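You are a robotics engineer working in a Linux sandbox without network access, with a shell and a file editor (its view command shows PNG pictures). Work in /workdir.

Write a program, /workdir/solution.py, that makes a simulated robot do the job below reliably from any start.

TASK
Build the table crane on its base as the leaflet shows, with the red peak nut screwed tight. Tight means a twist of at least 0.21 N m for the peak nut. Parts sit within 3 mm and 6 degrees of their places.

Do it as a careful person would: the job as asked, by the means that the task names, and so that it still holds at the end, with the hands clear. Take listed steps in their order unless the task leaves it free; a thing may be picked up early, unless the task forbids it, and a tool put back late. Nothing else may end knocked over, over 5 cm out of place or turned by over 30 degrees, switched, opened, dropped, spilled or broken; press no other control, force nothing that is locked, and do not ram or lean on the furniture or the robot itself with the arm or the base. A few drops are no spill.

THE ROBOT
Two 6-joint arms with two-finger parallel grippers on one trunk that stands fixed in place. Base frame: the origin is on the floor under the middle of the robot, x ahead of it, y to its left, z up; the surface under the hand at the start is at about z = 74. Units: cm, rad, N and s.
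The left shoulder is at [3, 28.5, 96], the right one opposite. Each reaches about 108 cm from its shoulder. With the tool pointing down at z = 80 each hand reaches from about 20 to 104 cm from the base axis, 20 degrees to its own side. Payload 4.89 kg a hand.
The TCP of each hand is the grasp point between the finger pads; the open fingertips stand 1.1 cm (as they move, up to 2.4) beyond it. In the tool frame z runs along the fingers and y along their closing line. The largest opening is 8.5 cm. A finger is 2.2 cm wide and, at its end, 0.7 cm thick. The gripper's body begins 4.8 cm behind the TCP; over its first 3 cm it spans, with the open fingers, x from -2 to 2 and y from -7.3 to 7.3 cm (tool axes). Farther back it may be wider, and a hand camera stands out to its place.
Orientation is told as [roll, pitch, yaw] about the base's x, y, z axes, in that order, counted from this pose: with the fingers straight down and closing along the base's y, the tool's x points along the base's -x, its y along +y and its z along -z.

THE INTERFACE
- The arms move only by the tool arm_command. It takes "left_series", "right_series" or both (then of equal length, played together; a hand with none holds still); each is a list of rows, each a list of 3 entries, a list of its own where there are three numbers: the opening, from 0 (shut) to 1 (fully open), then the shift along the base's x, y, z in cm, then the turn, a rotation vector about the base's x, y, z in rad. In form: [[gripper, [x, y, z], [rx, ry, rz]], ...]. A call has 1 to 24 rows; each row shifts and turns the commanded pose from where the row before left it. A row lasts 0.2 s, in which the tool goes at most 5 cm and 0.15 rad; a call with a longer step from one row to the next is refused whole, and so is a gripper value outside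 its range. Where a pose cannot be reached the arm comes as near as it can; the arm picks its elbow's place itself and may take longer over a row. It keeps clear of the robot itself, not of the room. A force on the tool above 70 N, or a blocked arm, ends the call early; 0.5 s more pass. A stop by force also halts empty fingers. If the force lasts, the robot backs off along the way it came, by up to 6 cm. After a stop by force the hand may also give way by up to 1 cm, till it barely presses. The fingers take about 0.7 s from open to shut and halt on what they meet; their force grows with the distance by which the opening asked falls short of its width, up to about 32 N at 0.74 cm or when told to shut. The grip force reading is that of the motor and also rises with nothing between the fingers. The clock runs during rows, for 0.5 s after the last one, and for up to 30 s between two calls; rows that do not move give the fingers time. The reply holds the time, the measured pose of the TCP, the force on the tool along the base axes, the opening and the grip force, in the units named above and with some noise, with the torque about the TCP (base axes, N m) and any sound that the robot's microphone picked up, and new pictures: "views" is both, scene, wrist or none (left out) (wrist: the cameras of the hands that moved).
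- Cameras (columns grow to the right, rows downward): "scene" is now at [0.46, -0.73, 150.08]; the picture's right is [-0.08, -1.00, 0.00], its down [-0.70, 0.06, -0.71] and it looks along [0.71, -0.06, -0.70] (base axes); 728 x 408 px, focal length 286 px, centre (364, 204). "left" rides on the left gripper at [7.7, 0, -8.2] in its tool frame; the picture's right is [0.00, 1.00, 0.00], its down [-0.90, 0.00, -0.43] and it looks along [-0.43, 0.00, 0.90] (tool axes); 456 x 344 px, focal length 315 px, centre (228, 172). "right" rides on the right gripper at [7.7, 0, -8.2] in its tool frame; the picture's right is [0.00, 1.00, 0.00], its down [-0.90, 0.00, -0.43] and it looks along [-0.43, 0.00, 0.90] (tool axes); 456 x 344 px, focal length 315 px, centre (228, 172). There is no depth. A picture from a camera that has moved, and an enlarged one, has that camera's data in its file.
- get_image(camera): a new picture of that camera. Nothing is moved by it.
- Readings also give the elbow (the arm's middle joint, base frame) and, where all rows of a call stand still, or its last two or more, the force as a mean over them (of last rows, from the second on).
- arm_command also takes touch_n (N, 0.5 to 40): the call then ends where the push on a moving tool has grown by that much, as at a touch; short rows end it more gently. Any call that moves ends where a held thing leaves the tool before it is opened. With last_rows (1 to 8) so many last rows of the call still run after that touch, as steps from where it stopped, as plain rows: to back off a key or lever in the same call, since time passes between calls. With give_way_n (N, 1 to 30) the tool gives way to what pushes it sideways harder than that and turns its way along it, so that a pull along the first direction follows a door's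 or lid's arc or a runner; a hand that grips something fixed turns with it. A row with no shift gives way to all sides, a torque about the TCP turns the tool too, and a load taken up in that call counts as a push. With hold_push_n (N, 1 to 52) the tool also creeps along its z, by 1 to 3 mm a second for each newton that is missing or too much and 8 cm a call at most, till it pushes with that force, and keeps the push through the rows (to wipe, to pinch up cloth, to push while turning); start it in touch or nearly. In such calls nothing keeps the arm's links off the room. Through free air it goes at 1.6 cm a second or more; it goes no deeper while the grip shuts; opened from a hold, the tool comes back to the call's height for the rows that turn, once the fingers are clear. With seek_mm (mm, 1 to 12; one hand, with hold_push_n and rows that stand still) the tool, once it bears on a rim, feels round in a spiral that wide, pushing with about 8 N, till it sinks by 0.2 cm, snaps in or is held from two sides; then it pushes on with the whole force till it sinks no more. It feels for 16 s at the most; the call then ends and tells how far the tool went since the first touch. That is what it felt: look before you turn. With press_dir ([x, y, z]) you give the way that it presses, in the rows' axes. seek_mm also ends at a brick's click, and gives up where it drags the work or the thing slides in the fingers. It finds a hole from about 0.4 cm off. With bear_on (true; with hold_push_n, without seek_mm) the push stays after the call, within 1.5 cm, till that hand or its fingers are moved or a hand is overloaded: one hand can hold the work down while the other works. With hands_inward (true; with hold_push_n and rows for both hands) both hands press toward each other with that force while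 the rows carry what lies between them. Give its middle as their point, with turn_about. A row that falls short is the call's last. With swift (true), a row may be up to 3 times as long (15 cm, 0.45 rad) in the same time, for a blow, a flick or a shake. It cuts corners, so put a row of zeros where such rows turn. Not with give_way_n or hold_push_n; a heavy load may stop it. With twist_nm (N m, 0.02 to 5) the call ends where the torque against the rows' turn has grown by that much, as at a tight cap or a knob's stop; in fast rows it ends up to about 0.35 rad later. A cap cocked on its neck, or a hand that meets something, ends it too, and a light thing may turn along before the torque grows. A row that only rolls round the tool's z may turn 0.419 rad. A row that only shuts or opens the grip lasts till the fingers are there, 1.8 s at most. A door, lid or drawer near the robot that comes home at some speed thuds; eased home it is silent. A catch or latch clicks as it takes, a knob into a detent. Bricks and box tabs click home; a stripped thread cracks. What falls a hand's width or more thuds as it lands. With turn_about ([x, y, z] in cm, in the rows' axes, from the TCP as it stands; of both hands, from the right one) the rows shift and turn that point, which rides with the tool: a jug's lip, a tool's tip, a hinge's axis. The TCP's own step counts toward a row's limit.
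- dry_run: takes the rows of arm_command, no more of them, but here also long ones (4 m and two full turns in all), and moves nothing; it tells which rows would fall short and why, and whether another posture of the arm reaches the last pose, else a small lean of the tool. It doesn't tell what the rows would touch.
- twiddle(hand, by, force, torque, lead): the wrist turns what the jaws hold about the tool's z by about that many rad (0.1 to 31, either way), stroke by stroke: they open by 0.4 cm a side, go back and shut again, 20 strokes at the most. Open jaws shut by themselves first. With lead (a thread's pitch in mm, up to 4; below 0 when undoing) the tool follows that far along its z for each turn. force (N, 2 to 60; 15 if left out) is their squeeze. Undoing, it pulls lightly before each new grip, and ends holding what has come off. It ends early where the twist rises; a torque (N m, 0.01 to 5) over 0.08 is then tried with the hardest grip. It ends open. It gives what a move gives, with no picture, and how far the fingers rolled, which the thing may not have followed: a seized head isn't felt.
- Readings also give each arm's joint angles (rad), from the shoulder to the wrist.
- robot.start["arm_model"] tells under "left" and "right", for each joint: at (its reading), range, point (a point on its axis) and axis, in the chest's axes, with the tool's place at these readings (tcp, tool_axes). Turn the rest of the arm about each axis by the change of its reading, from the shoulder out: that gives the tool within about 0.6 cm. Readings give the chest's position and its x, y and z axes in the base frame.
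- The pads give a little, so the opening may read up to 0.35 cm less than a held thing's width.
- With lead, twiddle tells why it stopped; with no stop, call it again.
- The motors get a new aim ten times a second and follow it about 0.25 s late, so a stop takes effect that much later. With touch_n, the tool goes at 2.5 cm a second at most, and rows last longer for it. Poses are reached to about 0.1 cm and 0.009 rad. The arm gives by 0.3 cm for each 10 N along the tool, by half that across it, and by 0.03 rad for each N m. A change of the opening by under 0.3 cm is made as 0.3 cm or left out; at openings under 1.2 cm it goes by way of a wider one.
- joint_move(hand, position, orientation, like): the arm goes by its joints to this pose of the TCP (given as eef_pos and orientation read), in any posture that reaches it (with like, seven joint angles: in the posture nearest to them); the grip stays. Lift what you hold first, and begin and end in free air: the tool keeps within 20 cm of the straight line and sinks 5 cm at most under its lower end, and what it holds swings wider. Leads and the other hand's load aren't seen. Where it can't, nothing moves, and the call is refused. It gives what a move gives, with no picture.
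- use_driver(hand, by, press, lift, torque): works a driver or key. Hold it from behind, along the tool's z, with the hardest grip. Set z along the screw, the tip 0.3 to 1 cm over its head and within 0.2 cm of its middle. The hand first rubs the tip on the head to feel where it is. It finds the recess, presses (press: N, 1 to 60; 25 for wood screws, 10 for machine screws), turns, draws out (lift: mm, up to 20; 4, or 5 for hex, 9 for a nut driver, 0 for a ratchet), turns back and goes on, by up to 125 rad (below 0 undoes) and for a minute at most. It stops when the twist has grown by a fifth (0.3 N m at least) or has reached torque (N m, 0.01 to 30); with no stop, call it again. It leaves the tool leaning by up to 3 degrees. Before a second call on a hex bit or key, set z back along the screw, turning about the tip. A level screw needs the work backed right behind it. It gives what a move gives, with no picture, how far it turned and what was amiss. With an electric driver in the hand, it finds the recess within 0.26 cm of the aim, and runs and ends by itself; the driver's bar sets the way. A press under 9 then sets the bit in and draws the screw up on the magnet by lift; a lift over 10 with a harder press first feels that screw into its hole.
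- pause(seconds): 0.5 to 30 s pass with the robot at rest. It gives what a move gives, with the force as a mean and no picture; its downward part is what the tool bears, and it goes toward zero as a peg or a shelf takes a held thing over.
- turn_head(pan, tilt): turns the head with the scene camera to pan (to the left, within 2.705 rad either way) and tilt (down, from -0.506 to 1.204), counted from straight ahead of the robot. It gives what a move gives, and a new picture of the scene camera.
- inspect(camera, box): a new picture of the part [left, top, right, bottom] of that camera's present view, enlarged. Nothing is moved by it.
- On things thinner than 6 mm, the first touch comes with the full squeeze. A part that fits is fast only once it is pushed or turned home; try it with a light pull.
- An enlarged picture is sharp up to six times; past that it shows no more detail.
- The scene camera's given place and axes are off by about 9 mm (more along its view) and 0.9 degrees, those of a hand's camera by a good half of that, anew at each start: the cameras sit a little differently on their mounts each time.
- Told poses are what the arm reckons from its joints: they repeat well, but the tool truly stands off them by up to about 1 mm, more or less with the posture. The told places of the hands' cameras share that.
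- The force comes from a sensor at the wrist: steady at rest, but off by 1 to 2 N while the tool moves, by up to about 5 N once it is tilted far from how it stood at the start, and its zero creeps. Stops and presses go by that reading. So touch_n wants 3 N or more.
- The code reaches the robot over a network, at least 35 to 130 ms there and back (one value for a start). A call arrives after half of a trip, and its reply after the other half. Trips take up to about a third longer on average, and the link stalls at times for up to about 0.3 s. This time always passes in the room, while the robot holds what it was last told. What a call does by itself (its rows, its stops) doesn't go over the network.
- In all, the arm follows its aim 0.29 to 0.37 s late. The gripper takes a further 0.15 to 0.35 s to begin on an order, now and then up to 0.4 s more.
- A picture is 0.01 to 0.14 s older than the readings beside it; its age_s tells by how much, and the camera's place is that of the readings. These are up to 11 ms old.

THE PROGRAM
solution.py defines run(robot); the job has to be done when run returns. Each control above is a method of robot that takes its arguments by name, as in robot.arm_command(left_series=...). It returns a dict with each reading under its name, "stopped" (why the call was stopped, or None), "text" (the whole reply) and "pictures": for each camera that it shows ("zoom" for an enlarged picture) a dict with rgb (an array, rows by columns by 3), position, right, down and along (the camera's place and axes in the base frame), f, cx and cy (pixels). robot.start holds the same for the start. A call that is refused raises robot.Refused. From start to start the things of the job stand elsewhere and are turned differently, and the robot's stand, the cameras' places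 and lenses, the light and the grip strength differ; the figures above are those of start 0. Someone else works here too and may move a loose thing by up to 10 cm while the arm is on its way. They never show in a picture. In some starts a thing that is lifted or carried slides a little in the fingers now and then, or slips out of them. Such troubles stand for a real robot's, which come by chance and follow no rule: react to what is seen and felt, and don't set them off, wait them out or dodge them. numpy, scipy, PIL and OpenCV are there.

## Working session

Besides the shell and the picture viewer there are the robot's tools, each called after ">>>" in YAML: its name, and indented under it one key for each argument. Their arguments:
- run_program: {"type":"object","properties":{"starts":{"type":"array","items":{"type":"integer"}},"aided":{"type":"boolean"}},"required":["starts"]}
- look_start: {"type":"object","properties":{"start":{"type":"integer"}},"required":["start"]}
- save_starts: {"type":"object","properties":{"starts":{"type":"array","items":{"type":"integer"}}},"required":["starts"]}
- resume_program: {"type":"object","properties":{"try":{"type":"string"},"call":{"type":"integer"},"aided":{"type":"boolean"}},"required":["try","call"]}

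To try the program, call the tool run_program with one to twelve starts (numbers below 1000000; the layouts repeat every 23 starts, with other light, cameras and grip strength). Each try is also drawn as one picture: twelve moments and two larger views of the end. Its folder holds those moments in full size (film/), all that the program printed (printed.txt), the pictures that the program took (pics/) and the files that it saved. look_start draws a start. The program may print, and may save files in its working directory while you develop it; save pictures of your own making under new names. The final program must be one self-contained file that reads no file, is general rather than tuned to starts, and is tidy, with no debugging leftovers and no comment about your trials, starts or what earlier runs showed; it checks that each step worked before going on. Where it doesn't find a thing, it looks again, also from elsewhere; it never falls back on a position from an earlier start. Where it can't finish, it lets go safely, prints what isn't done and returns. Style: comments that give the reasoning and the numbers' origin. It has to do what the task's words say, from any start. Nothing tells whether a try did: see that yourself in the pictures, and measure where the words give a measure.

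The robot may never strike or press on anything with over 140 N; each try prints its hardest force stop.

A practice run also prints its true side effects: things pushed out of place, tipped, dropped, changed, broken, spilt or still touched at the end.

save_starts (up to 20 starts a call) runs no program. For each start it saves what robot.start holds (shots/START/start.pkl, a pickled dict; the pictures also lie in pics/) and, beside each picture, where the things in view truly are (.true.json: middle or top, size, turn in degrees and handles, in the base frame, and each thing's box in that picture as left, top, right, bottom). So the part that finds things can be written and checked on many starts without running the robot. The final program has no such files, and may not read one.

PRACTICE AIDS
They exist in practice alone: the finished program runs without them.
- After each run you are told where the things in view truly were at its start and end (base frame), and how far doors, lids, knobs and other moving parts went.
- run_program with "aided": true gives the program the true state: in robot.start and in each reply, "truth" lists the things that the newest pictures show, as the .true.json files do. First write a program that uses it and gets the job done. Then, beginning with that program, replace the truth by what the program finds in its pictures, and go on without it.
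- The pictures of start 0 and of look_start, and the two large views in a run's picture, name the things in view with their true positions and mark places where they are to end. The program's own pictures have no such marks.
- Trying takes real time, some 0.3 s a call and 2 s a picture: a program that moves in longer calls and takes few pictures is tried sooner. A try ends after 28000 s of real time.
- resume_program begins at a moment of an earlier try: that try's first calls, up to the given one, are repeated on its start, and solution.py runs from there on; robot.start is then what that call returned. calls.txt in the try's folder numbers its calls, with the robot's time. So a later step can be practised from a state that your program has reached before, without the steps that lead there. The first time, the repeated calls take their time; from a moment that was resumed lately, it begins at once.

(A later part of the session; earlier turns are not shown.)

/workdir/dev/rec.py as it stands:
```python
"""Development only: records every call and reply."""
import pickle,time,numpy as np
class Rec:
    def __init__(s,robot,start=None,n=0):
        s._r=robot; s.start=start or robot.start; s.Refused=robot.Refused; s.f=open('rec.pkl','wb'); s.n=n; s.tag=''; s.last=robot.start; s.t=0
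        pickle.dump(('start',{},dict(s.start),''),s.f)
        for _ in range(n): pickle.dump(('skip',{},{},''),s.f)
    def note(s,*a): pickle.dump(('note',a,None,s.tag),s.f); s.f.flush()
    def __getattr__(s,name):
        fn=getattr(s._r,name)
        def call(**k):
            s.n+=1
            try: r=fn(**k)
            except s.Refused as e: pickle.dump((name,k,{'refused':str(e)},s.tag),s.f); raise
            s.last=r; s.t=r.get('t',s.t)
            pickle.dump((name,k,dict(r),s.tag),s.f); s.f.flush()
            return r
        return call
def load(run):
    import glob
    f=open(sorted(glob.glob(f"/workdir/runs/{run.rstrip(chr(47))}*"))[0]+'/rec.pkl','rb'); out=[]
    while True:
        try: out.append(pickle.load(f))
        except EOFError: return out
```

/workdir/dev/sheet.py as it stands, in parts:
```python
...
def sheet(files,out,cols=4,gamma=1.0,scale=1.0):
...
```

```bash
cd /workdir && ls runs/031_start72 | head -30; grep -n "" runs/031_start72/notes.txt | sed -n '/nut/,$p' | grep -n -A200 "move .* nut" | cut -c1-220 | head -150
```

```text
calls.txt
film
film.png
notes.txt
pics
printed.txt
rec.pkl
snaps.pkl
solution.py
239:272:219   494 1200 move right nut False 2.51 60.00 40.43 
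240-273:219   494 1200 way 1 3.00 4.02
241-274:221   502 1211 way 1 3.00 3.71
242-275:223   507 1221 refit nut 0.90 [0.17 0.00]
243-276:224   510 1227 at pick None [-0.00 -0.06 0.00]
244-277:225   512 1231 gap 2.81 2.78
245-278:225   512 1231 draw in [9.00] False
246-279:225   512 1231 way 1 2.22 2.81
247-280:226   514 1237 stop  (right hand): the held thing left the tool; the [0.80 -2.60 2.90]
248-281:226   514 1237 !! Step 10: the nut has left the fingers.
249-282:227   516 1239 way 1 3.00 8.50
250-283:229   521 1249 way 1 3.00 8.50
251-284:231   525 1257 guess nut 0.82 [66.25 -37.15 75.35] 101.48 True
252-285:231   525 1257 tracked nut 0.82 [66.25 -37.15 75.35] 101.48 True
253:286:231   525 1257 move right nut False 4.75 100.00 0.41 
254-287:232   529 1262 way 1 3.00 3.71
255-288:234   534 1270 refit nut 0.85 [0.04 0.00]
256-289:235   537 1275 at pick None [-0.01 0.04 -0.01]
257-290:236   539 1279 gap 2.69 2.78
258-291:236   539 1279 draw in [9.00] [10.00 0.00 0.00]
259-292:237   541 1284 way 1 3.00 2.69
260-293:239   545 1297 in hand nut 0.82 [0.03 0.05 0.09] [0.04 -0.07 0.23] 2.69
261-294:240   549 1306 stop 5 (right hand): the force on the tool changed by [0.40 -1.40 2.00]
262-295:240   549 1306 down [0.08 0.02 -0.07]
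263-296:241   550 1309 way 1 3.00 3.67
264-297:243   552 1313 refit nut 0.85 [0.02 0.01]
265:298:243   552 1314 move right nut False 1.82 40.00 60.22 
266-299:244   555 1319 way 1 3.00 3.67
267-300:246   558 1324 refit nut 0.76 [0.07 0.01]
268-301:246   558 1324 refit nut 0.73 [0.07 0.01]
269-302:246   558 1324 refit nut 0.70 [0.07 0.00]
270-303:247   561 1330 at pick None [-0.04 -0.01 0.03]
271-304:248   563 1333 gap 2.69 2.78
272-305:248   563 1333 draw in [0.50] False
273-306:248   563 1333 way 1 3.00 2.69
274-307:250   567 1346 in hand nut 0.83 [0.03 0.04 0.04] [0.01 -0.06 -0.01] 2.69
275-308:251   572 1356 stop 6 (right hand): the force on the tool changed by [-0.20 -1.50 -0.10]
276-309:251   572 1356 down [-0.02 0.08 -0.06]
277-310:252   573 1359 way 1 3.00 3.71
278-311:254   575 1363 refit nut 0.86 [0.04 0.00]
279:312:254   575 1363 move right nut True 0.20 0.00 0.17 
280-313:255   577 1366 way 1 3.00 3.71
281-314:257   579 1371 refit nut 0.91 [0.06 0.04]
282-315:258   583 1377 at pick None [0.01 0.03 -0.02]
283-316:259   584 1380 gap 2.77 2.78
284-317:259   584 1380 draw in [0.50] False
285-318:259   584 1380 way 2 1.73 2.77
286-319:262   594 1413 built jib 0.65 0.25 [-0.02 0.01 0.02] [-0.64 0.57 0.10]
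287-320:262   594 1413 in hand nut 0.75 [0.49 0.03 1.65] [0.12 -22.03 0.03] 1.99
288-321:262   594 1413 way 1 3.00 1.99
289-322:264   596 1429 in hand nut 0.62 [1.00 0.01 0.67] [-0.95 -8.32 -0.00] 1.99
290-323:264   596 1429 way 1 0.75 1.99
291-324:266   598 1446 built jib 0.53 0.53 [0.02 -0.01 0.01] [-0.90 0.11 0.03]
292-325:266   598 1447 in hand nut 0.83 [-1.07 0.05 1.78] [1.22 5.01 0.05] 1.99
293-326:266   598 1447 way 1 3.00 1.99
294-327:268   601 1469 in hand nut 0.89 [-1.35 0.04 2.12] [1.17 9.10 -0.27] 1.99
295-328:268   601 1469 way 1 0.75 1.99
296-329:269   604 1479 above [-0.09 0.03 1.73]
297-330:270   607 1486 push [-0.02 -0.00 0.42]
298-331:272   609 1494 way 1 0.78 3.74
299-332:274   614 1506 built jib 0.10 0.74 [0.04 0.03 0.01] [0.78 0.09 -0.25]
300-333:274   614 1506 !! Step 11: the jib is not where it was.
301-334:275   616 1510 way 1 3.00 8.50
302-335:277   619 1516 way 1 3.00 8.50
303-336:279   622 1524 built base 0.74 0.62 [0.07 0.12 0.03] [-0.06 0.00 -0.19]
304-337:279   622 1524 built slab 0.35 1.99 [-0.01 0.04 0.00] [-0.03 -0.10 -0.95]
305-338:279   622 1524 built slab 0.87 1.33 [-0.03 -0.02 -0.00] [-0.12 0.02 -0.49]
306-339:279   622 1524 built mast 0.95 0.53 [0.02 0.02 -0.03] [-0.23 -0.03 -2.01]
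307-340:279   622 1524 built mast 0.86 0.53 [0.07 0.01 -0.02] [-0.27 0.08 -1.50]
308-341:279   622 1524 built mast 0.75 0.11 [-0.11 0.16 -0.02] [-0.04 0.27 -0.73]
309-342:279   622 1524 built deck 0.18 0.90 [0.15 -0.04 -0.01] [-0.08 -0.35 -1.33]
310-343:279   622 1524 built jib 0.03 1.88 [-0.11 -0.07 -0.00] [-0.03 0.10 0.17]
311-344:279   622 1524 built nut 0.00 2.00 [0.03 0.12 0.01] [-0.00 0.00 0.07]
312-345:279   622 1524 way 1 3.00 8.50
313-346:281   628 1538 way 1 3.00 8.50
314-347:284   635 1556 built base 0.68 1.23 [-0.01 -0.04 0.02] [-0.04 -0.00 -0.15]
315-348:284   635 1557 built slab 0.43 2.60 [-0.06 -0.00 -0.02] [-0.08 -0.10 0.74]
316-349:284   635 1557 built slab 0.87 1.98 [0.02 -0.00 -0.02] [0.01 0.00 0.43]
317-350:284   635 1557 built mast 0.94 0.53 [0.03 0.01 -0.02] [0.02 0.00 -0.69]
318-351:284   635 1557 built mast 0.86 0.54 [0.01 0.01 -0.02] [0.03 0.01 -0.62]
319-352:284   635 1557 built mast 0.74 0.25 [-0.05 0.04 -0.04] [-0.03 0.27 -1.03]
320-353:284   635 1557 built deck 0.15 1.76 [0.07 -0.03 -0.03] [-0.10 -0.31 -0.08]
321-354:284   635 1558 built jib 0.08 3.41 [0.03 -0.04 0.02] [0.31 0.60 0.42]
322-355:284   635 1558 built nut 0.00 4.00 [-0.05 -0.05 0.05] [-0.01 -0.02 0.19]
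323-356:284   635 1558 !! Step 11: the deck is no longer in its place.
324-357:284   635 1558 way 1 3.00 8.50
325-358:286   642 1573 way 1 3.00 8.50
326-359:288   646 1582 way 1 3.00 8.50
327-360:290   649 1589 way 1 3.00 8.50
328-361:292   653 1597 refit cab 0.29 [0.09 0.02]
329-362:292   653 1597 refit cab 0.26 [0.10 0.00]
330-363:292   653 1598 refit cab 0.22 [0.07 0.09]
331-364:292   653 1598 gone cab [85.89 -19.27 75.50] 0.29 2.22
332-365:292   653 1598 refit winch 0.58 [0.28 0.00]
333-366:292   653 1598 refit winch 0.68 [0.46 0.00]
334-367:292   653 1598 refit winch 0.65 [0.46 0.00]
335-368:292   653 1598 refit counterweight 0.63 [0.48 0.05]
336-369:292   653 1598 refit counterweight 0.73 [0.54 0.05]
337-370:292   653 1598 refit counterweight 0.68 [0.69 0.06]
338-371:292   653 1680 guess jib 0.44 [102.70 -30.66 75.40] 176.45 True
339-372:292   653 1680 way 1 3.00 8.50
340-373:294   687 1722 way 1 3.00 8.50
341-374:296   691 1730 way 1 3.00 8.50
342-375:299   699 1764 tracked jib -0.05 [102.67 -30.60 75.40] 178.61 True
343-376:299   699 1790 guess cab 0.46 [104.81 20.29 76.94] 136.04 False
344-377:299   699 1790 CRASH   File "/workdir/dev/crane.py", line 2269, in lo     while name in self.missing() and self.track_                                      ~~~~~~~~~~~   File "/workdir/dev/crane.py", line 2237, i
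345-378:299   699 1790 !! Step 8: need at least one array to concatenate.
346-379:299   699 1790 way 1 3.00 8.50
347-380:301   733 1835 way 1 3.00 8.50
348-381:303   737 1877 way 1 3.00 8.50
349-382:306   774 1922 way 1 3.00 8.50
350-383:308   778 1958 guess jib 0.59 [83.27 -20.50 80.91] 38.75 False
351-384:308   778 1958 way 1 3.00 8.50
352-385:310   809 1999 way 1 3.00 8.50
353-386:312   814 2006 way 1 3.00 8.50
354-387:315   821 2041 tracked jib 0.36 [85.46 -12.65 80.52] 17.34 False
355-388:315   821 2060 guess nut 0.80 [76.30 15.87 75.35] 102.40 True
356-389:315   821 2060 tracked nut 0.80 [76.30 15.87 75.35] 102.40 True
357-390:315   821 2060 way 1 3.00 8.50
358-391:317   856 2106 way 1 3.00 8.50
359-392:319   858 2111 way 1 3.00 8.50
360-393:321   861 2118 way 1 3.00 8.50
361-394:323   862 2122 refit nut 0.45 [0.05 0.04]
362-395:323   862 2122 refit nut 0.48 [0.19 0.05]
363-396:323   862 2122 refit nut 0.71 [0.53 0.13]
364-397:323   862 2249 guess cab 0.46 [105.16 21.49 76.60] 48.17 False
365-398:323   862 2249 CRASH   File "/workdir/dev/crane.py", line 2269, in lo     while name in self.missing() and self.track_                                      ~~~~~~~~~~~   File "/workdir/dev/crane.py", line 2237, i
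366-399:323   862 2249 !! Step 8: need at least one array to concatenate.
367-400:323   862 2249 way 1 3.00 8.50
368-401:325   895 2298 way 1 3.00 8.50
369-402:327   899 2306 refit counterweight 0.85 [0.35 0.03]
370-403:327   899 2370 way 1 3.00 8.50
371-404:330   936 2431 way 1 3.00 8.50
372-405:332   941 2488 guess cab 0.72 [86.05 -19.51 75.50] 0.75 True
373-406:332   941 2488 way 1 3.00 8.50
374-407:334   974 2535 way 1 3.00 8.70
375-408:335   978 2543 stop 6 (right hand): the force on the tool passed its [1.30 2.10 8.50]
376-409:335   978 2543 !! Step 8: the right hand was held up on its way: stopped in row 16 (right hand): the force on the tool passed its limit at 74 N (the readings are from after the stop); the commanded pose is now th
377-410:335   978 2543 way 1 3.00 8.70
378-411:337   982 2553 way 1 3.00 8.50
379-412:339   986 2562 refit cab 0.22 [0.06 0.09]
380-413:339   986 2562 refit cab 0.19 [0.21 0.26]
381-414:339   986 2562 refit cab 0.33 [1.01 0.29]
382-415:339   986 2562 gone cab [86.05 -19.51 75.50] 0.21 2.00
383-416:339   986 2609 guess jib 0.46 [91.09 -9.04 77.70] 136.99 False
384-417:339   986 2609 way 1 3.00 8.50
385-418:341  1020 2655 way 1 3.00 8.50
386-419:343  1024 2663 way 1 3.00 8.50
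387-420:346  1032 2676 refit winch 0.49 [0.53 0.11]
388-421:346  1032 2676 refit winch 0.42 [0.72 0.06]
```

```bash
cd /workdir && cat src/g_view.py
```

```text
# ------------------------------------------------------------------- seeing

COLOURS = ['table', 'orange', 'red', 'yellow', 'blue', 'stone', 'white', 'paper', 'dark', 'black']
TABLE_COLOUR = np.array([.75, 1, .89], np.float32)    # the table's green in white light


def ramp(x, zero, one):
    return np.clip((x - zero) / (one - zero), 0, 1)


def table_colour(image):
    """The table's colour in a picture, or None.  Warm or cold light moves red against blue, but not green against both."""
    r, g, b = np.log(image[::3, ::3] + 1).transpose(2, 0, 1)
    table = (np.abs(2 * g - r - b - .42) < .17) & (np.abs(b - r - .2) < .35) & (g > 4.1)
    return np.median(image[::3, ::3][table], 0) if table.mean() > .06 else None


def sort_colours(image):
    """For each of COLOURS, how much each pixel looks like it.  The image is scaled to the table's colour.

    The limits lie midway between the colours that the parts show in sun and shade.
    """
    red, green, blue = image.transpose(2, 0, 1)
    light, tint = image.mean(2), 2 * green - red - blue
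    r, g, b = np.log(image + .06).transpose(2, 0, 1)
    # The table's tint is 0.36; grey sides pick up a third of that from it.
    grey = ramp(tint, .23, .15) * ramp(np.abs(r - b), .6, .35)
    window = ramp(b - r, .3, .5) * ramp(light, .4, .3) * ramp(b - g, .3, .15)
    stone, black = grey * ramp(light, .12, .25) * ramp(light, 1.45, 1.25), ramp(light, .45, .3) * ramp(np.abs(r - b), 1, .7)
    return {'table': ramp(tint, .17, .25) * ramp(np.abs(r - b + .17), .35, .25),
            'orange': ramp(r - b, .4, .9) * ramp(r - g, .25, .45) * ramp(r - g, 1.15, .9),
            'red': ramp(r - g, .5, .9) * ramp(g - b, .55, .3),
            'yellow': ramp(g - b, .45, .9) * ramp(r - g, .5, .35),
            'blue': ramp(b - g, .15, .35) * ramp(b - r, .4, .8),
            'stone': stone,
            'held stone': np.maximum(stone, black),    # between the fingers it may lie in deep shade
            'white': np.maximum(grey * (.8 * ramp(light, .25, .45) + .2 * ramp(light, 1.05, 1.2)), .8 * window),
            'paper': grey * ramp(light, .9, 1.1),
            'dark': grey * ramp(light, .1, .2) * ramp(light, .95, .75),
            'black': black}


def entry(planes, origin, rays):
    """How far along each ray a convex hull begins; inf for a miss."""
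    rate = rays @ planes[:, :3].T + 1e-12
    at = -(planes[:, :3] @ origin + planes[:, 3]) / rate
    near, far = np.where(rate < 0, at, 0).max(-1), np.where(rate > 0, at, np.inf).min(-1)
    return np.where(near < far, near, np.inf)


class View:
    """What a hand's camera sees with the tool at a pose; a picture is added once the hand is there."""

    def __init__(self, hand, tool, gap):
        self.hand, self.tool, self.gap = hand, tool, gap
        self.f, self.centre, self.size = hand.lens

    def expose(self, rgb):
        image = cv2.GaussianBlur(rgb.astype(np.float32), (0, 0), .8)
        seen = table_colour(image)
        if seen is not None:
            self.hand.white = seen / TABLE_COLOUR
        self.image = image / self.hand.white
        self.colours = sort_colours(self.image)
        return self

    @property
    def camera(self):
        return self.tool @ self.hand.mount

    def project(self, points):
        """Pixels and depths of points."""
        local = apply(inverse(self.camera), points)
        depth = np.maximum(local[..., 2], .1)
        return self.centre + self.f * local[..., :2] / depth[..., None], depth

    def frames(self, point):
        return (np.abs(self.project(point[None])[0] - self.centre) < self.size / 2).all()

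    def rays(self, pixels):
        """Directions through pixels, each 1 cm of depth long."""
        return np.concatenate([(pixels - self.centre) / self.f, np.ones_like(pixels[..., :1])], -1) @ self.camera[:3, :3].T


class Sight:
    """What a view has to offer past the fingers and the things that are known already."""

    def __init__(self, view, things):
        self.view = view
        # Drawn at half size: the depth of the nearest known surface, and the number of its colour.
        half = view.size // 2
        depth, paint = np.full(half[::-1], 999, np.float32), np.zeros(half[::-1], np.uint8)
        balls = np.vstack([pad_balls(view.gap), gripper_balls(view.gap) + [0, 0, 0, .25]])
        pixels, far = view.project(apply(view.tool, balls[:, :3]))
        for i in np.argsort(-far):
            if far[i] > 4:
                radius = int(view.f * balls[i, 3] / far[i] / 2 + 1)
                cv2.circle(depth, tuple(int(x) for x in pixels[i] / 2), radius, far[i] - balls[i, 3], -1)
        for thing in things:
            eye = apply(inverse(thing.pose), view.camera[None, :3, 3])[0]
            for planes, corners, colour in thing.shape.hulls:
                pixels = view.project(apply(thing.pose, corners))[0] / 2
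                (u0, v0), (u1, v1) = np.clip([pixels.min(0), pixels.max(0) + 2], 0, half).astype(int)
                if u1 > u0 and v1 > v0:
                    rays = view.rays(2 * np.dstack(np.meshgrid(np.arange(u0, u1), np.arange(v0, v1))) + .5)
                    found = entry(planes, eye, rays @ thing.pose[:3, :3])
                    nearer = found < depth[v0:v1, u0:u1]
                    depth[v0:v1, u0:u1][nearer] = found[nearer]
                    paint[v0:v1, u0:u1][nearer] = COLOURS.index(colour) if colour in COLOURS else 0
        # Widened by 3 pixels, so that a known thing's own rim isn't taken for something else.
        depth, paint = (cv2.resize(a, tuple(view.size), interpolation=cv2.INTER_NEAREST) for a in (depth, paint))
        self.front = cv2.erode(depth, np.ones((7, 7), np.uint8))
        self.paint = np.where(paint > 0, paint, cv2.dilate(paint, np.ones((7, 7), np.uint8)))
        self.maps = {}

    def evidence(self, colour, pixels, depth):
        """How much the pixels look like a new thing of this colour, and whether it could be seen there at that depth."""
        if colour not in self.maps:
            colours, own = self.view.colours, COLOURS.index(colour)
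            explained = np.choose(self.paint, [np.float32(0)] + [colours[c] for c in COLOURS[1:]])
            self.maps[colour] = colours[colour] * (1 - explained), np.where((self.paint == own) & (own > 0), 0, self.front)
        likeness, front = self.maps[colour]
        return sample(likeness, pixels), sample(front, pixels, cv2.INTER_NEAREST) > depth


def sample(image, pixels, how=cv2.INTER_LINEAR):
    """Values of an image at rows x columns of pixel positions; 0 outside it."""
    pixels = np.clip(pixels, -9, 9999).astype(np.float32)
    return cv2.remap(image, pixels[..., 0], pixels[..., 1], how)


def fill(image, pixels, value):
    """Paints the convex outline of some points, to a sixteenth of a pixel."""
    cv2.fillConvexPoly(image, cv2.convexHull((16 * np.clip(pixels, -999, 1999)).astype(np.int32)), value, shift=4)


class Marks:
    """The points on a part's edges that a view would show with the part at T."""

    def __init__(self, sight, shape, T):
        self.sight, self.view, self.shape, self.pose = sight, sight.view, shape, T
        view, edges, eye = sight.view, shape.edges, apply(inverse(T), sight.view.camera[None, :3, 3])[0]
        to_eye = unit(eye - edges[:, :3])
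        facing = np.c_[(to_eye * edges[:, 6:9]).sum(1), (to_eye * edges[:, 9:12]).sum(1)]
        # An edge shows where it is on the outline, or is sharp and has both its faces in view.
        counts = edges[:, 13] * np.where((facing[:, 0] > 0) != (facing[:, 1] > 0), 1, edges[:, 12] * (facing.min(1) > .08))
        edges = np.c_[edges[:, :6], counts][counts > 0]
        for planes, _, _ in shape.hulls:
            edges = edges[entry(planes + [0, 0, 0, .02], eye, edges[:, :3] - eye) > 1]
        pixels, depth = view.project(apply(T, edges[:, :3]))
        free = (np.abs(pixels - view.centre) < view.size / 2 - 4).all(1) & (depth > 3)
        free[free] = sight.front[tuple(pixels[free].astype(int).T[::-1])] > depth[free] - .5
        self.shown = edges[free, 6].sum() / (edges[:, 6].sum() + 1e-9)
        edges, self.pixels, self.depths = edges[free], pixels[free], depth[free]
        self.points = edges[:, :3]
        along = (view.project(apply(T, edges[:, :3] + .01 * edges[:, 3:6]))[0] - self.pixels) / .01
        self.lengths = edges[:, 6] * np.linalg.norm(along, axis=1)
        self.normals = unit(along)[:, ::-1] * [-1, 1]

    def across(self, steps):
        return self.pixels[:, None] + np.asarray(steps)[:, None] * self.normals[:, None]

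    def edge_slopes(self, steps):
        """How fast the picture changes at steps across the edges."""
        along = self.normals[:, None, ::-1] * [1, -1]
        profile = sum(sample(self.view.image, self.across(steps) + k * along) for k in (-1.5, 0, 1.5)) / 3
        return np.linalg.norm(profile[:, 2:] - profile[:, :-2], axis=2) / 2

    def colour_slopes(self, steps):
        """How fast the part's own colour fades outward across its outline; scaled like a slope of the picture."""
        shape, label = self.shape, np.zeros(self.view.size[::-1], np.float32)
        for corners, colour in sorted(shape.pieces, key=lambda piece: piece[1] == shape.colour):
            fill(label, self.view.project(apply(self.pose, corners))[0], 1 if colour == shape.colour else .5)
        outward = np.trunc(-np.diff(sample(label, self.across([-2.5, 2.5]), cv2.INTER_NEAREST)))
        likeness, shown = self.sight.evidence(shape.colour, self.across(steps), self.depths[:, None] - .5)
        likeness, shown = cv2.blur(likeness, (5, 1)), cv2.erode(shown.view(np.uint8), np.ones((1, 7)))
        return np.maximum(outward * (likeness[:, :-2] - likeness[:, 2:]), 0) * shown[:, 1:-1] * .25

    def match(self, reach, by_colour=False):
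        """Pairs each point with an edge in the picture, up to about reach (cm) away."""
        self.spots, self.blur = self.pixels, 1.
        self.strength = self.offsets = np.zeros(len(self.pixels))
        if not len(self.pixels):
            return self
        span = reach * self.view.f / np.median(self.depths)
        self.blur = max(.3 * span, .6)
        steps = np.arange(-math.ceil(span) - 3, math.ceil(span) + 4)
        slope = (self.colour_slopes if by_colour else self.edge_slopes)(steps)
        before, here, after, steps = slope[:, :-2], slope[:, 1:-1], slope[:, 2:], steps[2:-2]
        merit = ((here >= before) & (here > after)) * np.sqrt(here) * np.exp(-.5 * (steps / (.6 * span + .5)) ** 2)
        best = np.arange(len(merit)), merit.argmax(1)
        bend = np.minimum(before[best] - 2 * here[best] + after[best], -1e-9)
        self.offsets = steps[best[1]] + np.clip(.5 * (before[best] - after[best]) / bend, -.5, .5)
        self.spots = self.pixels + self.offsets[:, None] * self.normals
        # Grain makes slopes of up to 0.02 a pixel; a clear edge has 0.07.
        self.strength = ramp(here[best], .02, .07) * (merit[best] > 0)
        return self

    @property
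    def weights(self):
        """About every 4 pixels of edge count as one measurement."""
        return self.strength * self.lengths / 4

    def misses(self, T):
        return ((self.view.project(apply(T, self.points))[0] - self.spots) * self.normals).sum(1) / self.blur


def settle(misses, weights, x, doubt, rounds=3):
    """Robust least squares for x, which is expected within doubt of zero."""
    for _ in range(rounds):
        r = misses(x)
        J = np.array([misses(x + 1e-5 * e) - r for e in np.eye(len(x))]) / 1e-5
        w = weights / (1 + r ** 2) ** 2
        x = x - np.linalg.solve(J * w @ J.T + np.diag(doubt ** -2.), J @ (w * r) + x / doubt ** 2)
    return x


def nudged(T, x, about, axes=np.eye(3)):
    """T shifted by x[:3] and turned by x[3:] about a point; both are told in the given axes."""
    return shifted(turned_about(T, about, turn(axes @ x[3:])), axes @ x[:3])


def fit(shape, T, sights, doubt, reaches=(.5, .3, .15, .1), axes=np.eye(3), by_colour=False):
    """The pose near T at which a part's edges match the views best.  doubt: how far it may shift and turn."""
    x, about = np.zeros(6), apply(T, shape.middle[None])[0]
    for reach in reaches:
        marks = [Marks(sight, shape, nudged(T, x, about, axes)).match(reach, by_colour) for sight in sights]

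        def misses(y):
            moved = nudged(T, y, about, axes)
            return np.concatenate([m.misses(moved) for m in marks])
        x = settle(misses, np.concatenate([m.weights for m in marks]), x, np.asarray(doubt, float))
    return nudged(T, x, about, axes)
```

```bash
cd /workdir && cat x.sh; cat dev/sheet.py; ls runs/031_start72/pics | sed -n '60,110p' | tr '\n' ' '; sed -n '255,280p' runs/031_start72/calls.txt | cut -c1-260; grep CRASH runs/031_start72/notes.txt | head -1
```

```text
#!/bin/bash
# runs a scratch script from stdin with the dev helpers
cat > /workdir/dev/scratch_$$.py; cd /workdir/dev; python scratch_$$.py "$@"; rm scratch_$$.py
import sys
from PIL import Image, ImageDraw
import numpy as np
def sheet(files,out,cols=4,gamma=1.0,scale=1.0):
    ims=[Image.open(f).convert('RGB') if isinstance(f,str) else Image.fromarray(f) for f in files]
    if scale!=1: ims=[i.resize((int(i.width*scale),int(i.height*scale)),Image.LANCZOS) for i in ims]
    w=max(i.width for i in ims);h=max(i.height for i in ims)
    W=Image.new('RGB',(w*min(cols,len(ims)),h*((len(ims)+cols-1)//cols)))
    for k,i in enumerate(ims):
        if gamma!=1: i=Image.fromarray((255*(np.asarray(i)/255.)**gamma).astype('uint8'))
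        if isinstance(files[k],str): ImageDraw.Draw(i).text((3,3),files[k].split('/')[-1],fill=(255,255,0))
        W.paste(i,((k%cols)*w,(k//cols)*h))
    W.save(out)
if __name__=='__main__':
    sheet(sys.argv[4:],sys.argv[1],int(sys.argv[2]),float(sys.argv[3]))
101_left.png 106_right.json 106_right.png 111_right.json 111_right.png 113_right.json 113_right.png 119_right.json 119_right.png 124_left.json 124_left.png 131_left.json 131_left.png 133_left.json 133_left.png 136_left.json 136_left.png 141_left.json 141_left.png 143_left.json 143_left.png 149_left.json 149_left.png 154_right.json 154_right.png 161_right.json 161_right.png 164_right.json 164_right.png 169_right.json 169_right.png 171_right.json 171_right.png 177_right.json 177_right.png 180_right.json 180_right.png 184_right.json 184_right.png 187_right.json 187_right.png 189_right.json 189_right.png 194_right.json 194_right.png 197_right.json 197_right.png 202_right.json 202_right.png 204_right.json 204_right.png 255 576.7 s arm_command
256 579.1 s arm_command
257 579.2 s get_image
258 582.7 s arm_command
259 584.1 s arm_command
260 589.2 s arm_command
261 594.2 s arm_command
262 594.3 s get_image
263 596.3 s arm_command
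264 596.4 s get_image
265 598.5 s arm_command
266 598.6 s get_image
267 601.3 s arm_command
268 601.4 s get_image
269 603.8 s arm_command
270 606.8 s arm_command
271 608.2 s arm_command
272 609.3 s arm_command
273 614.5 s arm_command
274 614.6 s get_image
275 616.5 s arm_command
276 618.7 s arm_command
277 618.8 s get_image
278 621.6 s arm_command
279 621.7 s get_image
280 627.6 s arm_command
299   699 1790 CRASH   File "/workdir/dev/crane.py", line 2269, in lo     while name in self.missing() and self.track_                                      ~~~~~~~~~~~   File "/workdir/dev/crane.py", line 2237, in tr     T = fit(shape, T, sights, LEANING)   File "/workdir/dev/crane.py", line 1527, in fi     x = settle(misses, np.concatenate([m.weights                        ~~~~~~~~~~~~~~^^^^^^^^^^^ ValueError: need at least one array to concatena
```

```bash
cd /workdir && cat dev/stub.py; cat dev/vt.py; cat dev/replay.py; cat dev/digest.py
```

```text
import sys; sys.path.insert(0,'/workdir/dev')
import harness
def run(robot): harness.run(robot,limit=1800)
"""Development only: views from recorded runs."""
import sys; sys.path.insert(0,'/workdir/dev')
from crane import *
import crane,rec,truth,pickle,time,copy
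from sheet import sheet
np.set_printoptions(precision=3,suppress=True,linewidth=200)
K=make_kit()
class FH: pass
def load(run,ns=None):
    """n -> view, with .things (Thing list) and .held"""
    L=rec.load(run); S=L[0][2]; H={}
    for side in('left','right'): H[side]=Hand(type('R',(),{'start':S}),side)
    V={};n=0
    for i,(name,k,r,tag) in enumerate(L[1:]):
        if name=='note': note=k; continue
        n+=1
        if name=='get_image' and (ns is None or n in ns):
            _,side,tool,gap,things,mount,table=note; h=copy.copy(H[side]); h.tool,h.gap,h.mount=tool,gap,mount
            v=View(h,tool,gap).expose(r['pictures'][side]['rgb']); H[side].white=h.white; v.tag=tag; v.n=n; v.table=table; v.rgb=r['pictures'][side]['rgb']
            v.things=[Thing(K[a],b) for a,b,c in things]; v.held=next((t for t,x in zip(v.things,things) if x[2]),None); v.truth=r.get('truth'); V[n]=v
    return V
def canvas(v,s=2,g=.8):
    im=cv2.resize((255*np.clip(v.image*.6,0,1)**g).astype('uint8'),None,fx=s,fy=s,interpolation=cv2.INTER_CUBIC)
    cv2.putText(im,str(v.n),(3,20),0,.7,(255,0,255),1,cv2.LINE_AA); return im
def draw(im,v,shape,T,sight=None,s=2,col=None):
    m=Marks(sight or Sight(v,[]),shape,T).match(.1)
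    for p,st,o in zip(v.project(apply(T,m.points))[0],m.strength,m.offsets):
        c=col or ((0,255,255) if st>.5 and abs(o)<1.5 else (255,0,255) if st>.5 else (255,255,255))
        cv2.circle(im,tuple(np.round(((p+.5)*s-.5)*16).astype(int)),12,c,-1,cv2.LINE_AA,4)
    return im
"""Development only: runs the program against the recorded replies of a try."""
import sys; sys.path.insert(0,'/workdir/dev')
import numpy as np, rec, crane as C, harness, os, time
class End(BaseException): pass
class Fake:
    class Refused(Exception): pass
    def __init__(s,run,upto=10**9):
        L=[x for x in rec.load(run) if x[0]!='note']; s.start=L[0][2]; s.L=L[1:]; s.n=0; s.t=0; s.upto=upto
    def __getattr__(s,name):
        def call(**k):
            if s.n>=min(len(s.L),s.upto): raise End('end')
            nm,kk,r,tag=s.L[s.n]
            if nm!=name: raise End('call %d: %s instead of %s'%(s.n+1,name,nm))
            s.n+=1; s.t=r.get('t',s.t)
            if r.get('refused'): raise s.Refused(r['refused'])
            return r
        return call
def replay(run,upto=10**9,quiet=0):
    r=Fake(run,upto); t0=time.process_time()
    def note(*a):
        if r.n>=quiet: print('%3d %5.0f cpu%4.0f '%(r.n,r.t,time.process_time()-t0)+' '.join(map(harness.fmt,a)))
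    C.note=note
    b=C.Builder(r)
    try: b.build()
    except End as e: print('END',e)
    except C.Trouble as e: print('TROUBLE',e)
    return b
if __name__=='__main__':
    replay(sys.argv[1],*map(int,sys.argv[2:]))
"""Development only: the unusual lines of a run's notes."""
import sys,glob,re
for d in sorted(sum((glob.glob('/workdir/runs/%s*'%a) for a in sys.argv[1:]),[])):
    print('==',d.split('/')[-1]); tries=0; cur=''
    for l in open(d+'/notes.txt'):
        w=l.split(); k=w[3]; f=[float(x) for x in re.findall(r'-?\d+\.\d+',l)]; show=False
        if k=='move': tries=0; cur=w[5]; show='pinch' in l or w[5]=='base'
        elif k=='above': tries+=1; show=tries>1
        elif k in('!!','gone','guess','tracked','CRASH'): show=True
        elif k=='seated': show=f[0]<.68 or max(map(abs,f[2:5]))>.15 or (max(map(abs,f[5:7]))>2)
        elif k=='in': show=f[0]<.6 or max(map(abs,f[1:4]))>.12 or max(map(abs,f[4:7]))>2
        elif k=='refit': show=f[0]<.7 or f[1]>.45
        elif k=='gauge': show=f[1]<.8*f[0] or abs(f[4])>.15 and cur!='hook' or max(abs(f[2]),abs(f[3]))>.15
        elif k=='ease': show='None' not in l
        elif k=='at': show='None' not in l
        elif k=='gap': show=abs(f[0]-f[1])>.1
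        elif k=='push': show=f[2]>(.85 if cur=='nut' else .12)
        elif k=='built': show=0<f[0]<.55 and f[1]>.2 or f[0]>.5 and f[1]>.2 and max(map(abs,f[2:5]))>.25
        elif k=='found': show=f[0]<.7
        elif k=='spiral': show=True
        if show: print(cur.ljust(6)[:6],l.rstrip()[:150])
```

```bash
cd /workdir && python dev/sheet.py pics/o.png 3 0.8 runs/031_start72/pics/{257,262,264,266,268,274}_right.png && ./x.sh <<'EOF'
import rec, numpy as np
L=[x for x in rec.load('031_start72') if x[0]!='note'][1:]
for n in range(257,276):
    nm,k,r,tag=L[n-1]
    tr={t['name']:t for t in r.get('truth',[])} if r.get('truth') else {}
    print(n,nm,np.round(r.get('right_eef_pos',[0]),2),r.get('right_finger_gap'),r.get('right_grip_force'),r.get('right_wrist_force'),r.get('right_torque'),(r.get('text') or '')[-150:].replace('\n',' ') if 'sound' in (r.get('text') or '') else '')
    for a,t in tr.items():
        if 'nut' in a or 'jib' in a or 'deck' in a: print('      ',a,{k:v for k,v in t.items() if k not in('name','box')})
EOF
```

```text
Traceback (most recent call last):
  File "/workdir/dev/sheet.py", line 15, in <module>
    sheet(sys.argv[4:],sys.argv[1],int(sys.argv[2]),float(sys.argv[3]))
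    ~~~~~^^^^^^^^^^^^^^^^^^^^^^^^^^^^^^^^^^^^^^^^^^^^^^^^^^^^^^^^^^^^^^
  File "/workdir/dev/sheet.py", line 5, in sheet
    ims=[Image.open(f).convert('RGB') if isinstance(f,str) else Image.fromarray(f) for f in files]
         ~~~~~~~~~~^^^
FileNotFoundError: [Errno 2] No such file or directory: 'runs/031_start72/pics/257_right.png'
```

```bash
cd /workdir && ./x.sh <<'EOF'
import rec, numpy as np
from sheet import sheet
L=[x for x in rec.load('031_start72') if x[0]!='note'][1:]
ims=[]
for n in range(257,276):
    nm,k,r,tag=L[n-1]
    tr={t['name']:t for t in r.get('truth',[])} if r.get('truth') else {}
    print(n,nm,np.round(r.get('right_eef_pos',[0]),2),r.get('right_finger_gap'),r.get('right_grip_force'),r.get('right_wrist_force'),r.get('right_torque'))
    t=r.get('text') or ''
    for l in t.splitlines():
        if 'sound' in l or 'hear' in l or 'thud' in l: print('   >>',l[:200])
    if nm=='get_image': ims.append(r['pictures']['right']['rgb'])
    for a,t in tr.items():
        if 'nut' in a or 'jib' in a or 'deck' in a: print('      ',a,{k:v for k,v in t.items() if k not in('name','box')})
sheet(ims,'/workdir/pics/o.png',3,.8)
EOF
```

```text
257 get_image [0] None None None None
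       slewing deck {'centre': [80.0, -4.1, 94.5], 'size': [5.4, 8.1, 5.5], 'yaw': -82.0, 'tilt': 0, 'foot_top_z': [91.8, 97.3]}
       crane jib {'centre': [81.8, -7.5, 95.1], 'size': [30.8, 3.6, 2.2], 'yaw': -82.0, 'tilt': 2, 'foot_top_z': [93.5, 96.8]}
       peak nut {'centre': [75.0, -42.0, 76.2], 'size': [2.8, 2.8, 4.4], 'yaw': -150.0, 'tilt': 0, 'foot_top_z': [74.0, 78.4]}
258 arm_command [ 74.99 -41.93  76.84] 3.71 0.1 [0.6, -0.1, 0.5] [0.03, 0.07, 0.01]
       slewing deck {'centre': [80.0, -4.1, 94.5], 'size': [5.4, 8.1, 5.5], 'yaw': -82.0, 'tilt': 0, 'foot_top_z': [91.8, 97.3]}
       crane jib {'centre': [81.8, -7.5, 95.1], 'size': [30.8, 3.6, 2.2], 'yaw': -82.0, 'tilt': 2, 'foot_top_z': [93.5, 96.8]}
       peak nut {'centre': [75.0, -42.0, 76.2], 'size': [2.8, 2.8, 4.4], 'yaw': -150.0, 'tilt': 0, 'foot_top_z': [74.0, 78.4]}
259 arm_command [ 74.99 -41.93  76.85] 2.77 34.9 [0.6, -0.2, 0.7] [0.04, 0.07, 0.01]
       slewing deck {'centre': [80.0, -4.1, 94.5], 'size': [5.4, 8.1, 5.5], 'yaw': -82.0, 'tilt': 0, 'foot_top_z': [91.8, 97.3]}
       crane jib {'centre': [81.8, -7.5, 95.1], 'size': [30.8, 3.6, 2.2], 'yaw': -82.0, 'tilt': 2, 'foot_top_z': [93.5, 96.8]}
       peak nut {'centre': [75.0, -42.0, 76.2], 'size': [2.8, 2.8, 4.4], 'yaw': -150.0, 'tilt': 1, 'foot_top_z': [74.0, 78.4]}
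260 arm_command [ 76.49 -32.81 102.04] 1.99 34.8 [0.4, -1.5, 0.0] [0.22, 0.04, 0.01]
       slewing deck {'centre': [80.0, -4.1, 94.5], 'size': [5.4, 8.1, 5.5], 'yaw': -82.0, 'tilt': 0, 'foot_top_z': [91.8, 97.3]}
       crane jib {'centre': [81.8, -7.5, 95.1], 'size': [30.8, 3.6, 2.2], 'yaw': -82.0, 'tilt': 2, 'foot_top_z': [93.5, 96.8]}
       peak nut {'centre': [76.8, -32.8, 98.8], 'size': [2.8, 2.8, 4.4], 'yaw': -119.0, 'tilt': 1, 'foot_top_z': [96.5, 101.0]}
261 arm_command [ 81.28  -3.97 102.1 ] 1.99 34.7 [0.8, -2.2, 2.2] [0.16, 0.17, 0.01]
       slewing deck {'centre': [79.8, -2.3, 94.7], 'size': [5.4, 8.1, 5.5], 'yaw': -82.0, 'tilt': 5, 'foot_top_z': [91.7, 97.7]}
       crane jib {'centre': [81.7, -5.7, 95.6], 'size': [30.8, 3.6, 2.2], 'yaw': -82.0, 'tilt': 3, 'foot_top_z': [93.6, 97.6]}
       peak nut {'centre': [81.3, -3.7, 98.8], 'size': [2.8, 2.8, 4.4], 'yaw': -39.0, 'tilt': 1, 'foot_top_z': [96.6, 101.1]}
262 get_image [0] None None None None
       slewing deck {'centre': [79.8, -2.4, 94.7], 'size': [5.4, 8.1, 5.5], 'yaw': -82.0, 'tilt': 5, 'foot_top_z': [91.7, 97.7]}
       crane jib {'centre': [81.7, -5.7, 95.6], 'size': [30.8, 3.6, 2.2], 'yaw': -82.0, 'tilt': 3, 'foot_top_z': [93.6, 97.6]}
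       peak nut {'centre': [81.3, -3.7, 98.8], 'size': [2.8, 2.8, 4.4], 'yaw': -39.0, 'tilt': 1, 'foot_top_z': [96.6, 101.1]}
263 arm_command [ 81.31  -3.99 106.02] 1.99 34.3 [0.0, -0.4, -0.5] [0.06, 0.0, 0.0]
       slewing deck {'centre': [80.5, -8.2, 94.8], 'size': [5.4, 8.1, 5.5], 'yaw': -83.0, 'tilt': 21, 'foot_top_z': [91.3, 98.4]}
       crane jib {'centre': [82.3, -11.5, 94.1], 'size': [30.8, 3.6, 2.2], 'yaw': -83.0, 'tilt': 23, 'foot_top_z': [86.9, 101.2]}
       peak nut {'centre': [81.3, -3.7, 102.7], 'size': [2.8, 2.8, 4.4], 'yaw': -39.0, 'tilt': 1, 'foot_top_z': [100.5, 105.0]}
264 get_image [0] None None None None
       slewing deck {'centre': [80.5, -8.2, 94.8], 'size': [5.4, 8.1, 5.5], 'yaw': -83.0, 'tilt': 21, 'foot_top_z': [91.3, 98.4]}
       crane jib {'centre': [82.3, -11.6, 94.1], 'size': [30.8, 3.6, 2.2], 'yaw': -83.0, 'tilt': 23, 'foot_top_z': [86.9, 101.2]}
       peak nut {'centre': [81.3, -3.7, 102.7], 'size': [2.8, 2.8, 4.4], 'yaw': -39.0, 'tilt': 1, 'foot_top_z': [100.5, 104.9]}
265 arm_command [ 81.27  -2.85 101.62] 1.99 34.6 [-0.4, -0.2, 2.6] [0.12, -0.07, 0.0]
       slewing deck {'centre': [80.5, -8.2, 94.6], 'size': [5.4, 8.1, 5.5], 'yaw': -84.0, 'tilt': 15, 'foot_top_z': [91.2, 98.0]}
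       crane jib {'centre': [82.2, -11.8, 94.5], 'size': [30.8, 3.6, 2.2], 'yaw': -85.0, 'tilt': 13, 'foot_top_z': [89.9, 99.1]}
       peak nut {'centre': [81.4, -3.0, 98.3], 'size': [2.8, 2.8, 4.4], 'yaw': -38.0, 'tilt': 9, 'foot_top_z': [95.9, 100.8]}
266 get_image [0] None None None None
       slewing deck {'centre': [80.5, -8.2, 94.6], 'size': [5.4, 8.1, 5.5], 'yaw': -84.0, 'tilt': 15, 'foot_top_z': [91.2, 98.0]}
       crane jib {'centre': [82.2, -11.8, 94.5], 'size': [30.8, 3.6, 2.2], 'yaw': -85.0, 'tilt': 13, 'foot_top_z': [89.9, 99.1]}
       peak nut {'centre': [81.4, -3.0, 98.3], 'size': [2.8, 2.8, 4.4], 'yaw': -38.0, 'tilt': 9, 'foot_top_z': [95.9, 100.8]}
267 arm_command [ 81.27 -10.87 105.54] 1.99 34.3 [0.5, -1.2, 0.3] [0.18, 0.07, -0.02]
       slewing deck {'centre': [81.6, -17.0, 89.6], 'size': [5.4, 8.1, 5.5], 'yaw': -83.0, 'tilt': 56, 'foot_top_z': [85.8, 93.4]}
       crane jib {'centre': [83.3, -19.5, 87.1], 'size': [30.8, 3.6, 2.2], 'yaw': -83.0, 'tilt': 54, 'foot_top_z': [74.0, 100.1]}
       peak nut {'centre': [81.3, -11.1, 102.3], 'size': [2.8, 2.8, 4.4], 'yaw': -38.0, 'tilt': 10, 'foot_top_z': [99.8, 104.8]}
268 get_image [0] None None None None
       slewing deck {'centre': [81.7, -17.6, 89.2], 'size': [5.4, 8.1, 5.5], 'yaw': -83.0, 'tilt': 54, 'foot_top_z': [85.4, 93.0]}
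       crane jib {'centre': [83.4, -20.3, 86.8], 'size': [30.8, 3.6, 2.2], 'yaw': -83.0, 'tilt': 52, 'foot_top_z': [74.0, 99.6]}
       peak nut {'centre': [81.3, -11.0, 102.3], 'size': [2.8, 2.8, 4.4], 'yaw': -38.0, 'tilt': 10, 'foot_top_z': [99.8, 104.8]}
269 arm_command [ 81.37  -4.23 103.65] 1.99 35.3 [0.6, -0.9, 0.5] [0.13, 0.07, 0.01]
       slewing deck {'centre': [81.7, -17.6, 89.2], 'size': [5.4, 8.1, 5.5], 'yaw': -83.0, 'tilt': 54, 'foot_top_z': [85.3, 93.0]}
       crane jib {'centre': [83.4, -20.3, 86.8], 'size': [30.8, 3.6, 2.2], 'yaw': -83.0, 'tilt': 52, 'foot_top_z': [74.0, 99.5]}
       peak nut {'centre': [81.3, -3.9, 100.4], 'size': [2.8, 2.8, 4.4], 'yaw': -39.0, 'tilt': 1, 'foot_top_z': [98.2, 102.6]}
270 arm_command [ 81.44  -4.26 102.34] 1.99 34.4 [0.1, -0.4, 0.9] [0.07, 0.01, 0.02]
       slewing deck {'centre': [81.7, -17.6, 89.2], 'size': [5.4, 8.1, 5.5], 'yaw': -83.0, 'tilt': 54, 'foot_top_z': [85.3, 93.0]}
       crane jib {'centre': [83.4, -20.3, 86.8], 'size': [30.8, 3.6, 2.2], 'yaw': -83.0, 'tilt': 52, 'foot_top_z': [74.0, 99.5]}
       peak nut {'centre': [81.4, -4.0, 99.1], 'size': [2.8, 2.8, 4.4], 'yaw': -39.0, 'tilt': 1, 'foot_top_z': [96.8, 101.3]}
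271 arm_command [ 81.45  -4.25 102.32] 3.74 0.1 [0.7, -0.3, 1.1] [0.05, 0.11, 0.01]
   >> heard: thud
       slewing deck {'centre': [81.7, -17.6, 89.2], 'size': [5.4, 8.1, 5.5], 'yaw': -83.0, 'tilt': 54, 'foot_top_z': [85.3, 93.0]}
       crane jib {'centre': [83.4, -20.3, 86.8], 'size': [30.8, 3.6, 2.2], 'yaw': -83.0, 'tilt': 52, 'foot_top_z': [74.0, 99.5]}
       peak nut {'centre': [76.5, 14.3, 75.8], 'size': [2.8, 2.8, 4.4], 'yaw': 1.0, 'tilt': 79, 'foot_top_z': [73.6, 78.0]}
272 arm_command [ 81.45  -4.25 102.32] 3.74 0.1 [0.9, -0.4, 1.0] [0.07, 0.13, 0.02]
       slewing deck {'centre': [81.7, -17.6, 89.2], 'size': [5.4, 8.1, 5.5], 'yaw': -83.0, 'tilt': 54, 'foot_top_z': [85.3, 93.0]}
       crane jib {'centre': [83.4, -20.3, 86.8], 'size': [30.8, 3.6, 2.2], 'yaw': -83.0, 'tilt': 52, 'foot_top_z': [74.0, 99.5]}
       peak nut {'centre': [75.6, 15.7, 75.3], 'size': [2.8, 2.8, 4.4], 'yaw': 57.0, 'tilt': 100, 'foot_top_z': [73.2, 77.4]}
273 arm_command [ 81.52  -4.07 104.61] 3.74 0.0 [0.1, -0.9, -0.5] [0.13, 0.01, 0.0]
       slewing deck {'centre': [81.7, -17.6, 89.2], 'size': [5.4, 8.1, 5.5], 'yaw': -83.0, 'tilt': 54, 'foot_top_z': [85.3, 93.0]}
       crane jib {'centre': [83.4, -20.3, 86.8], 'size': [30.8, 3.6, 2.2], 'yaw': -83.0, 'tilt': 52, 'foot_top_z': [74.0, 99.5]}
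       peak nut {'centre': [75.6, 15.7, 75.3], 'size': [2.8, 2.8, 4.4], 'yaw': 57.0, 'tilt': 100, 'foot_top_z': [73.2, 77.4]}
274 get_image [0] None None None None
       slewing deck {'centre': [81.7, -17.6, 89.2], 'size': [5.4, 8.1, 5.5], 'yaw': -83.0, 'tilt': 54, 'foot_top_z': [85.3, 93.0]}
       crane jib {'centre': [83.4, -20.3, 86.8], 'size': [30.8, 3.6, 2.2], 'yaw': -83.0, 'tilt': 52, 'foot_top_z': [74.0, 99.5]}
       peak nut {'centre': [75.6, 15.7, 75.3], 'size': [2.8, 2.8, 4.4], 'yaw': 57.0, 'tilt': 100, 'foot_top_z': [73.2, 77.4]}
275 arm_command [ 81.52  -4.07 104.66] 8.5 0.2 [0.1, -1.4, -0.1] [0.22, 0.01, 0.01]
       slewing deck {'centre': [81.7, -17.6, 89.2], 'size': [5.4, 8.1, 5.5], 'yaw': -83.0, 'tilt': 54, 'foot_top_z': [85.3, 93.0]}
       crane jib {'centre': [83.4, -20.3, 86.8], 'size': [30.8, 3.6, 2.2], 'yaw': -83.0, 'tilt': 52, 'foot_top_z': [74.0, 99.5]}
       peak nut {'centre': [75.6, 15.7, 75.3], 'size': [2.8, 2.8, 4.4], 'yaw': 57.0, 'tilt': 100, 'foot_top_z': [73.2, 77.4]}
```

```bash
cd /workdir && ./x.sh <<'EOF'
import glob,re,collections
import numpy as np
D=collections.defaultdict(list)
for d in sorted(glob.glob('/workdir/runs/0[23]*/notes.txt')):
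    g=None;fin=None
    for l in open(d):
        w=l.split()
        if len(w)<5: continue
        if w[3]=='move': fin=(w[5],w[6],'pinch' in l)
        if w[3]=='gap': g=float(w[4])
        if w[3]=='in' and g is not None:
            try: x=float(w[-1])
            except: continue
            D[fin].append((x-g,d.split('/')[-2],w[0]))
for k,v in sorted(D.items()):
    a=np.array([x[0] for x in v]); print(k,len(a),a.min().round(2),a.max().round(2),[(round(x[0],2),)+x[1:] for x in v if abs(x[0])>.12][:6])
EOF
python dev/digest.py 031_start77 | cut -c1-170
```

```text
('cab', 'False', False) 4 0.0 0.0 []
('cab', 'True', False) 128 0.0 0.0 []
('counterweight', 'False', False) 6 0.0 0.0 []
('counterweight', 'True', False) 246 -0.06 0.0 []
('deck', 'False', False) 3 0.0 0.0 []
('deck', 'False', True) 2 0.0 0.0 []
('deck', 'True', False) 88 -0.04 0.0 []
('hook', 'False', False) 9 0.0 0.0 []
('hook', 'True', False) 95 0.0 0.0 []
('jib', 'False', False) 14 -0.09 0.0 []
('jib', 'False', True) 2 0.0 0.0 []
('jib', 'True', False) 97 -0.21 0.0 [(-0.21, '020_start14', '203'), (-0.21, '020_start14', '205'), (-0.21, '020_start14', '207'), (-0.16, '027_start60', '160'), (-0.16, '027_start60', '162'), (-0.16, '027_start60', '164')]
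('mast', 'True', False) 261 0.0 0.04 []
('nut', 'False', False) 62 -0.1 0.0 []
('nut', 'True', False) 83 -0.78 0.0 [(-0.78, '031_start72', '262'), (-0.78, '031_start72', '264'), (-0.78, '031_start72', '266'), (-0.78, '031_start72', '268')]
('slab', 'True', False) 346 0.0 0.0 []
('winch', 'False', False) 1 0.0 0.0 []
('winch', 'True', False) 79 -0.05 0.0 []
== 031_start77
slab    47   106  222 push [0.03 -0.01 2.66]
slab    54   113  243 above [-0.03 -0.04 3.48]
slab    55   116  249 push [0.01 -0.01 2.80]
slab    62   124  272 above [0.06 -0.00 3.46]
deck   162   319  752 refit deck 0.00 [0.06 0.04]
deck   162   319  752 refit deck -0.03 [0.20 0.05]
deck   162   319  752 refit deck -0.06 [0.06 0.04]
deck   162   319  752 !! Step 8: the deck is no longer where it was.
deck   167   326  773 guess deck 0.83 [66.81 -20.78 75.53] 0.41 True
deck   167   326  773 tracked deck 0.83 [66.81 -20.78 75.53] 0.41 True
deck   170   338  793 refit deck 0.69 [0.09 0.01]
deck   175   353  825 in hand deck 0.66 [0.05 0.03 0.08] [0.23 -5.42 3.74] 5.34
deck   177   356  834 in hand deck 0.46 [0.03 0.04 -0.03] [-0.14 -0.10 0.28] 5.30
deck   177   356  834 !! Step 8: it is not clear how the deck sits in the fingers.
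deck   179   360  848 in hand deck 0.44 [0.01 0.04 0.01] [-0.05 -0.04 0.11] 5.30
deck   181   363  855 in hand deck 0.44 [0.01 0.03 0.01] [-0.06 -0.06 0.14] 5.30
deck   195   391  909 refit deck 0.68 [0.10 0.01]
deck   195   391  909 refit deck 0.65 [0.10 0.01]
jib    212   429  984 refit jib 0.54 [0.06 0.00]
jib    217   444 1013 in hand jib 0.90 [0.13 0.02 0.24] [-0.09 -3.85 -0.29] 3.00
jib    219   447 1022 in hand jib 0.90 [0.11 0.03 0.27] [0.20 -4.00 -0.33] 3.00
jib    227   463 1079 seated jib 0.84 0.64 [0.12 -0.00 0.19] [0.06 -0.82 -0.16]
nut    300   777 2042 built mast 0.85 0.36 [0.28 -0.02 -0.01] [-0.02 0.11 1.46]
cab    348   861 2231 ease 0.65 stopped in row 9 (right hand): the force on the  [-0.01 0.03 0.94]
cab    355   873 2269 above [0.05 -0.04 1.75]
cab    357   875 2280 ease 0.65 stopped in row 8 (right hand): the force on the  [0.05 0.02 1.11]
cab    364   886 2316 above [-0.01 0.04 1.71]
cab    366   888 2326 ease 0.65 stopped in row 9 (right hand): the force on the  [0.02 -0.07 0.95]
cab    373   899 2363 above [0.01 0.03 1.72]
cab    375   902 2374 ease 0.65 stopped in row 9 (right hand): the force on the  [-0.04 0.04 0.99]
cab    382   913 2409 above [-0.03 -0.00 1.75]
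cab    384   915 2417 ease 0.65 stopped in row 9 (right hand): the force on the  [0.05 0.02 0.99]
cab    391   926 2448 above [0.08 -0.04 1.76]
cab    393   928 2460 gauge 0.45 0.48 [0.21 0.02 -0.18]
cab    393   928 2460 ease 0.65 stopped in row 10 (right hand): the force on the [-0.05 -0.05 0.89]
cab    400   940 2492 above [-0.06 -0.02 1.76]
cab    402   942 2505 ease 0.65 stopped in row 9 (right hand): the force on the  [-0.01 0.02 1.08]
cab    404   946 2518 !! Step 12: the cab does not go in.
hook   448  1043 2733 refit hook 0.62 [0.15 0.04]
hook   464  1082 2842 spiral None [0.05 0.06 -0.04]
counte 505  1152 2991 gauge 0.61 0.56 [0.02 -0.02 -0.25]
counte 512  1162 3017 above [0.01 -0.02 1.50]
counte 527  1183 3083 built hook 0.54 0.40 [0.09 -0.06 0.06] [-0.53 -0.14 -0.09]
counte 540  1206 3139 !! The crane is built and its nut is tight.
```

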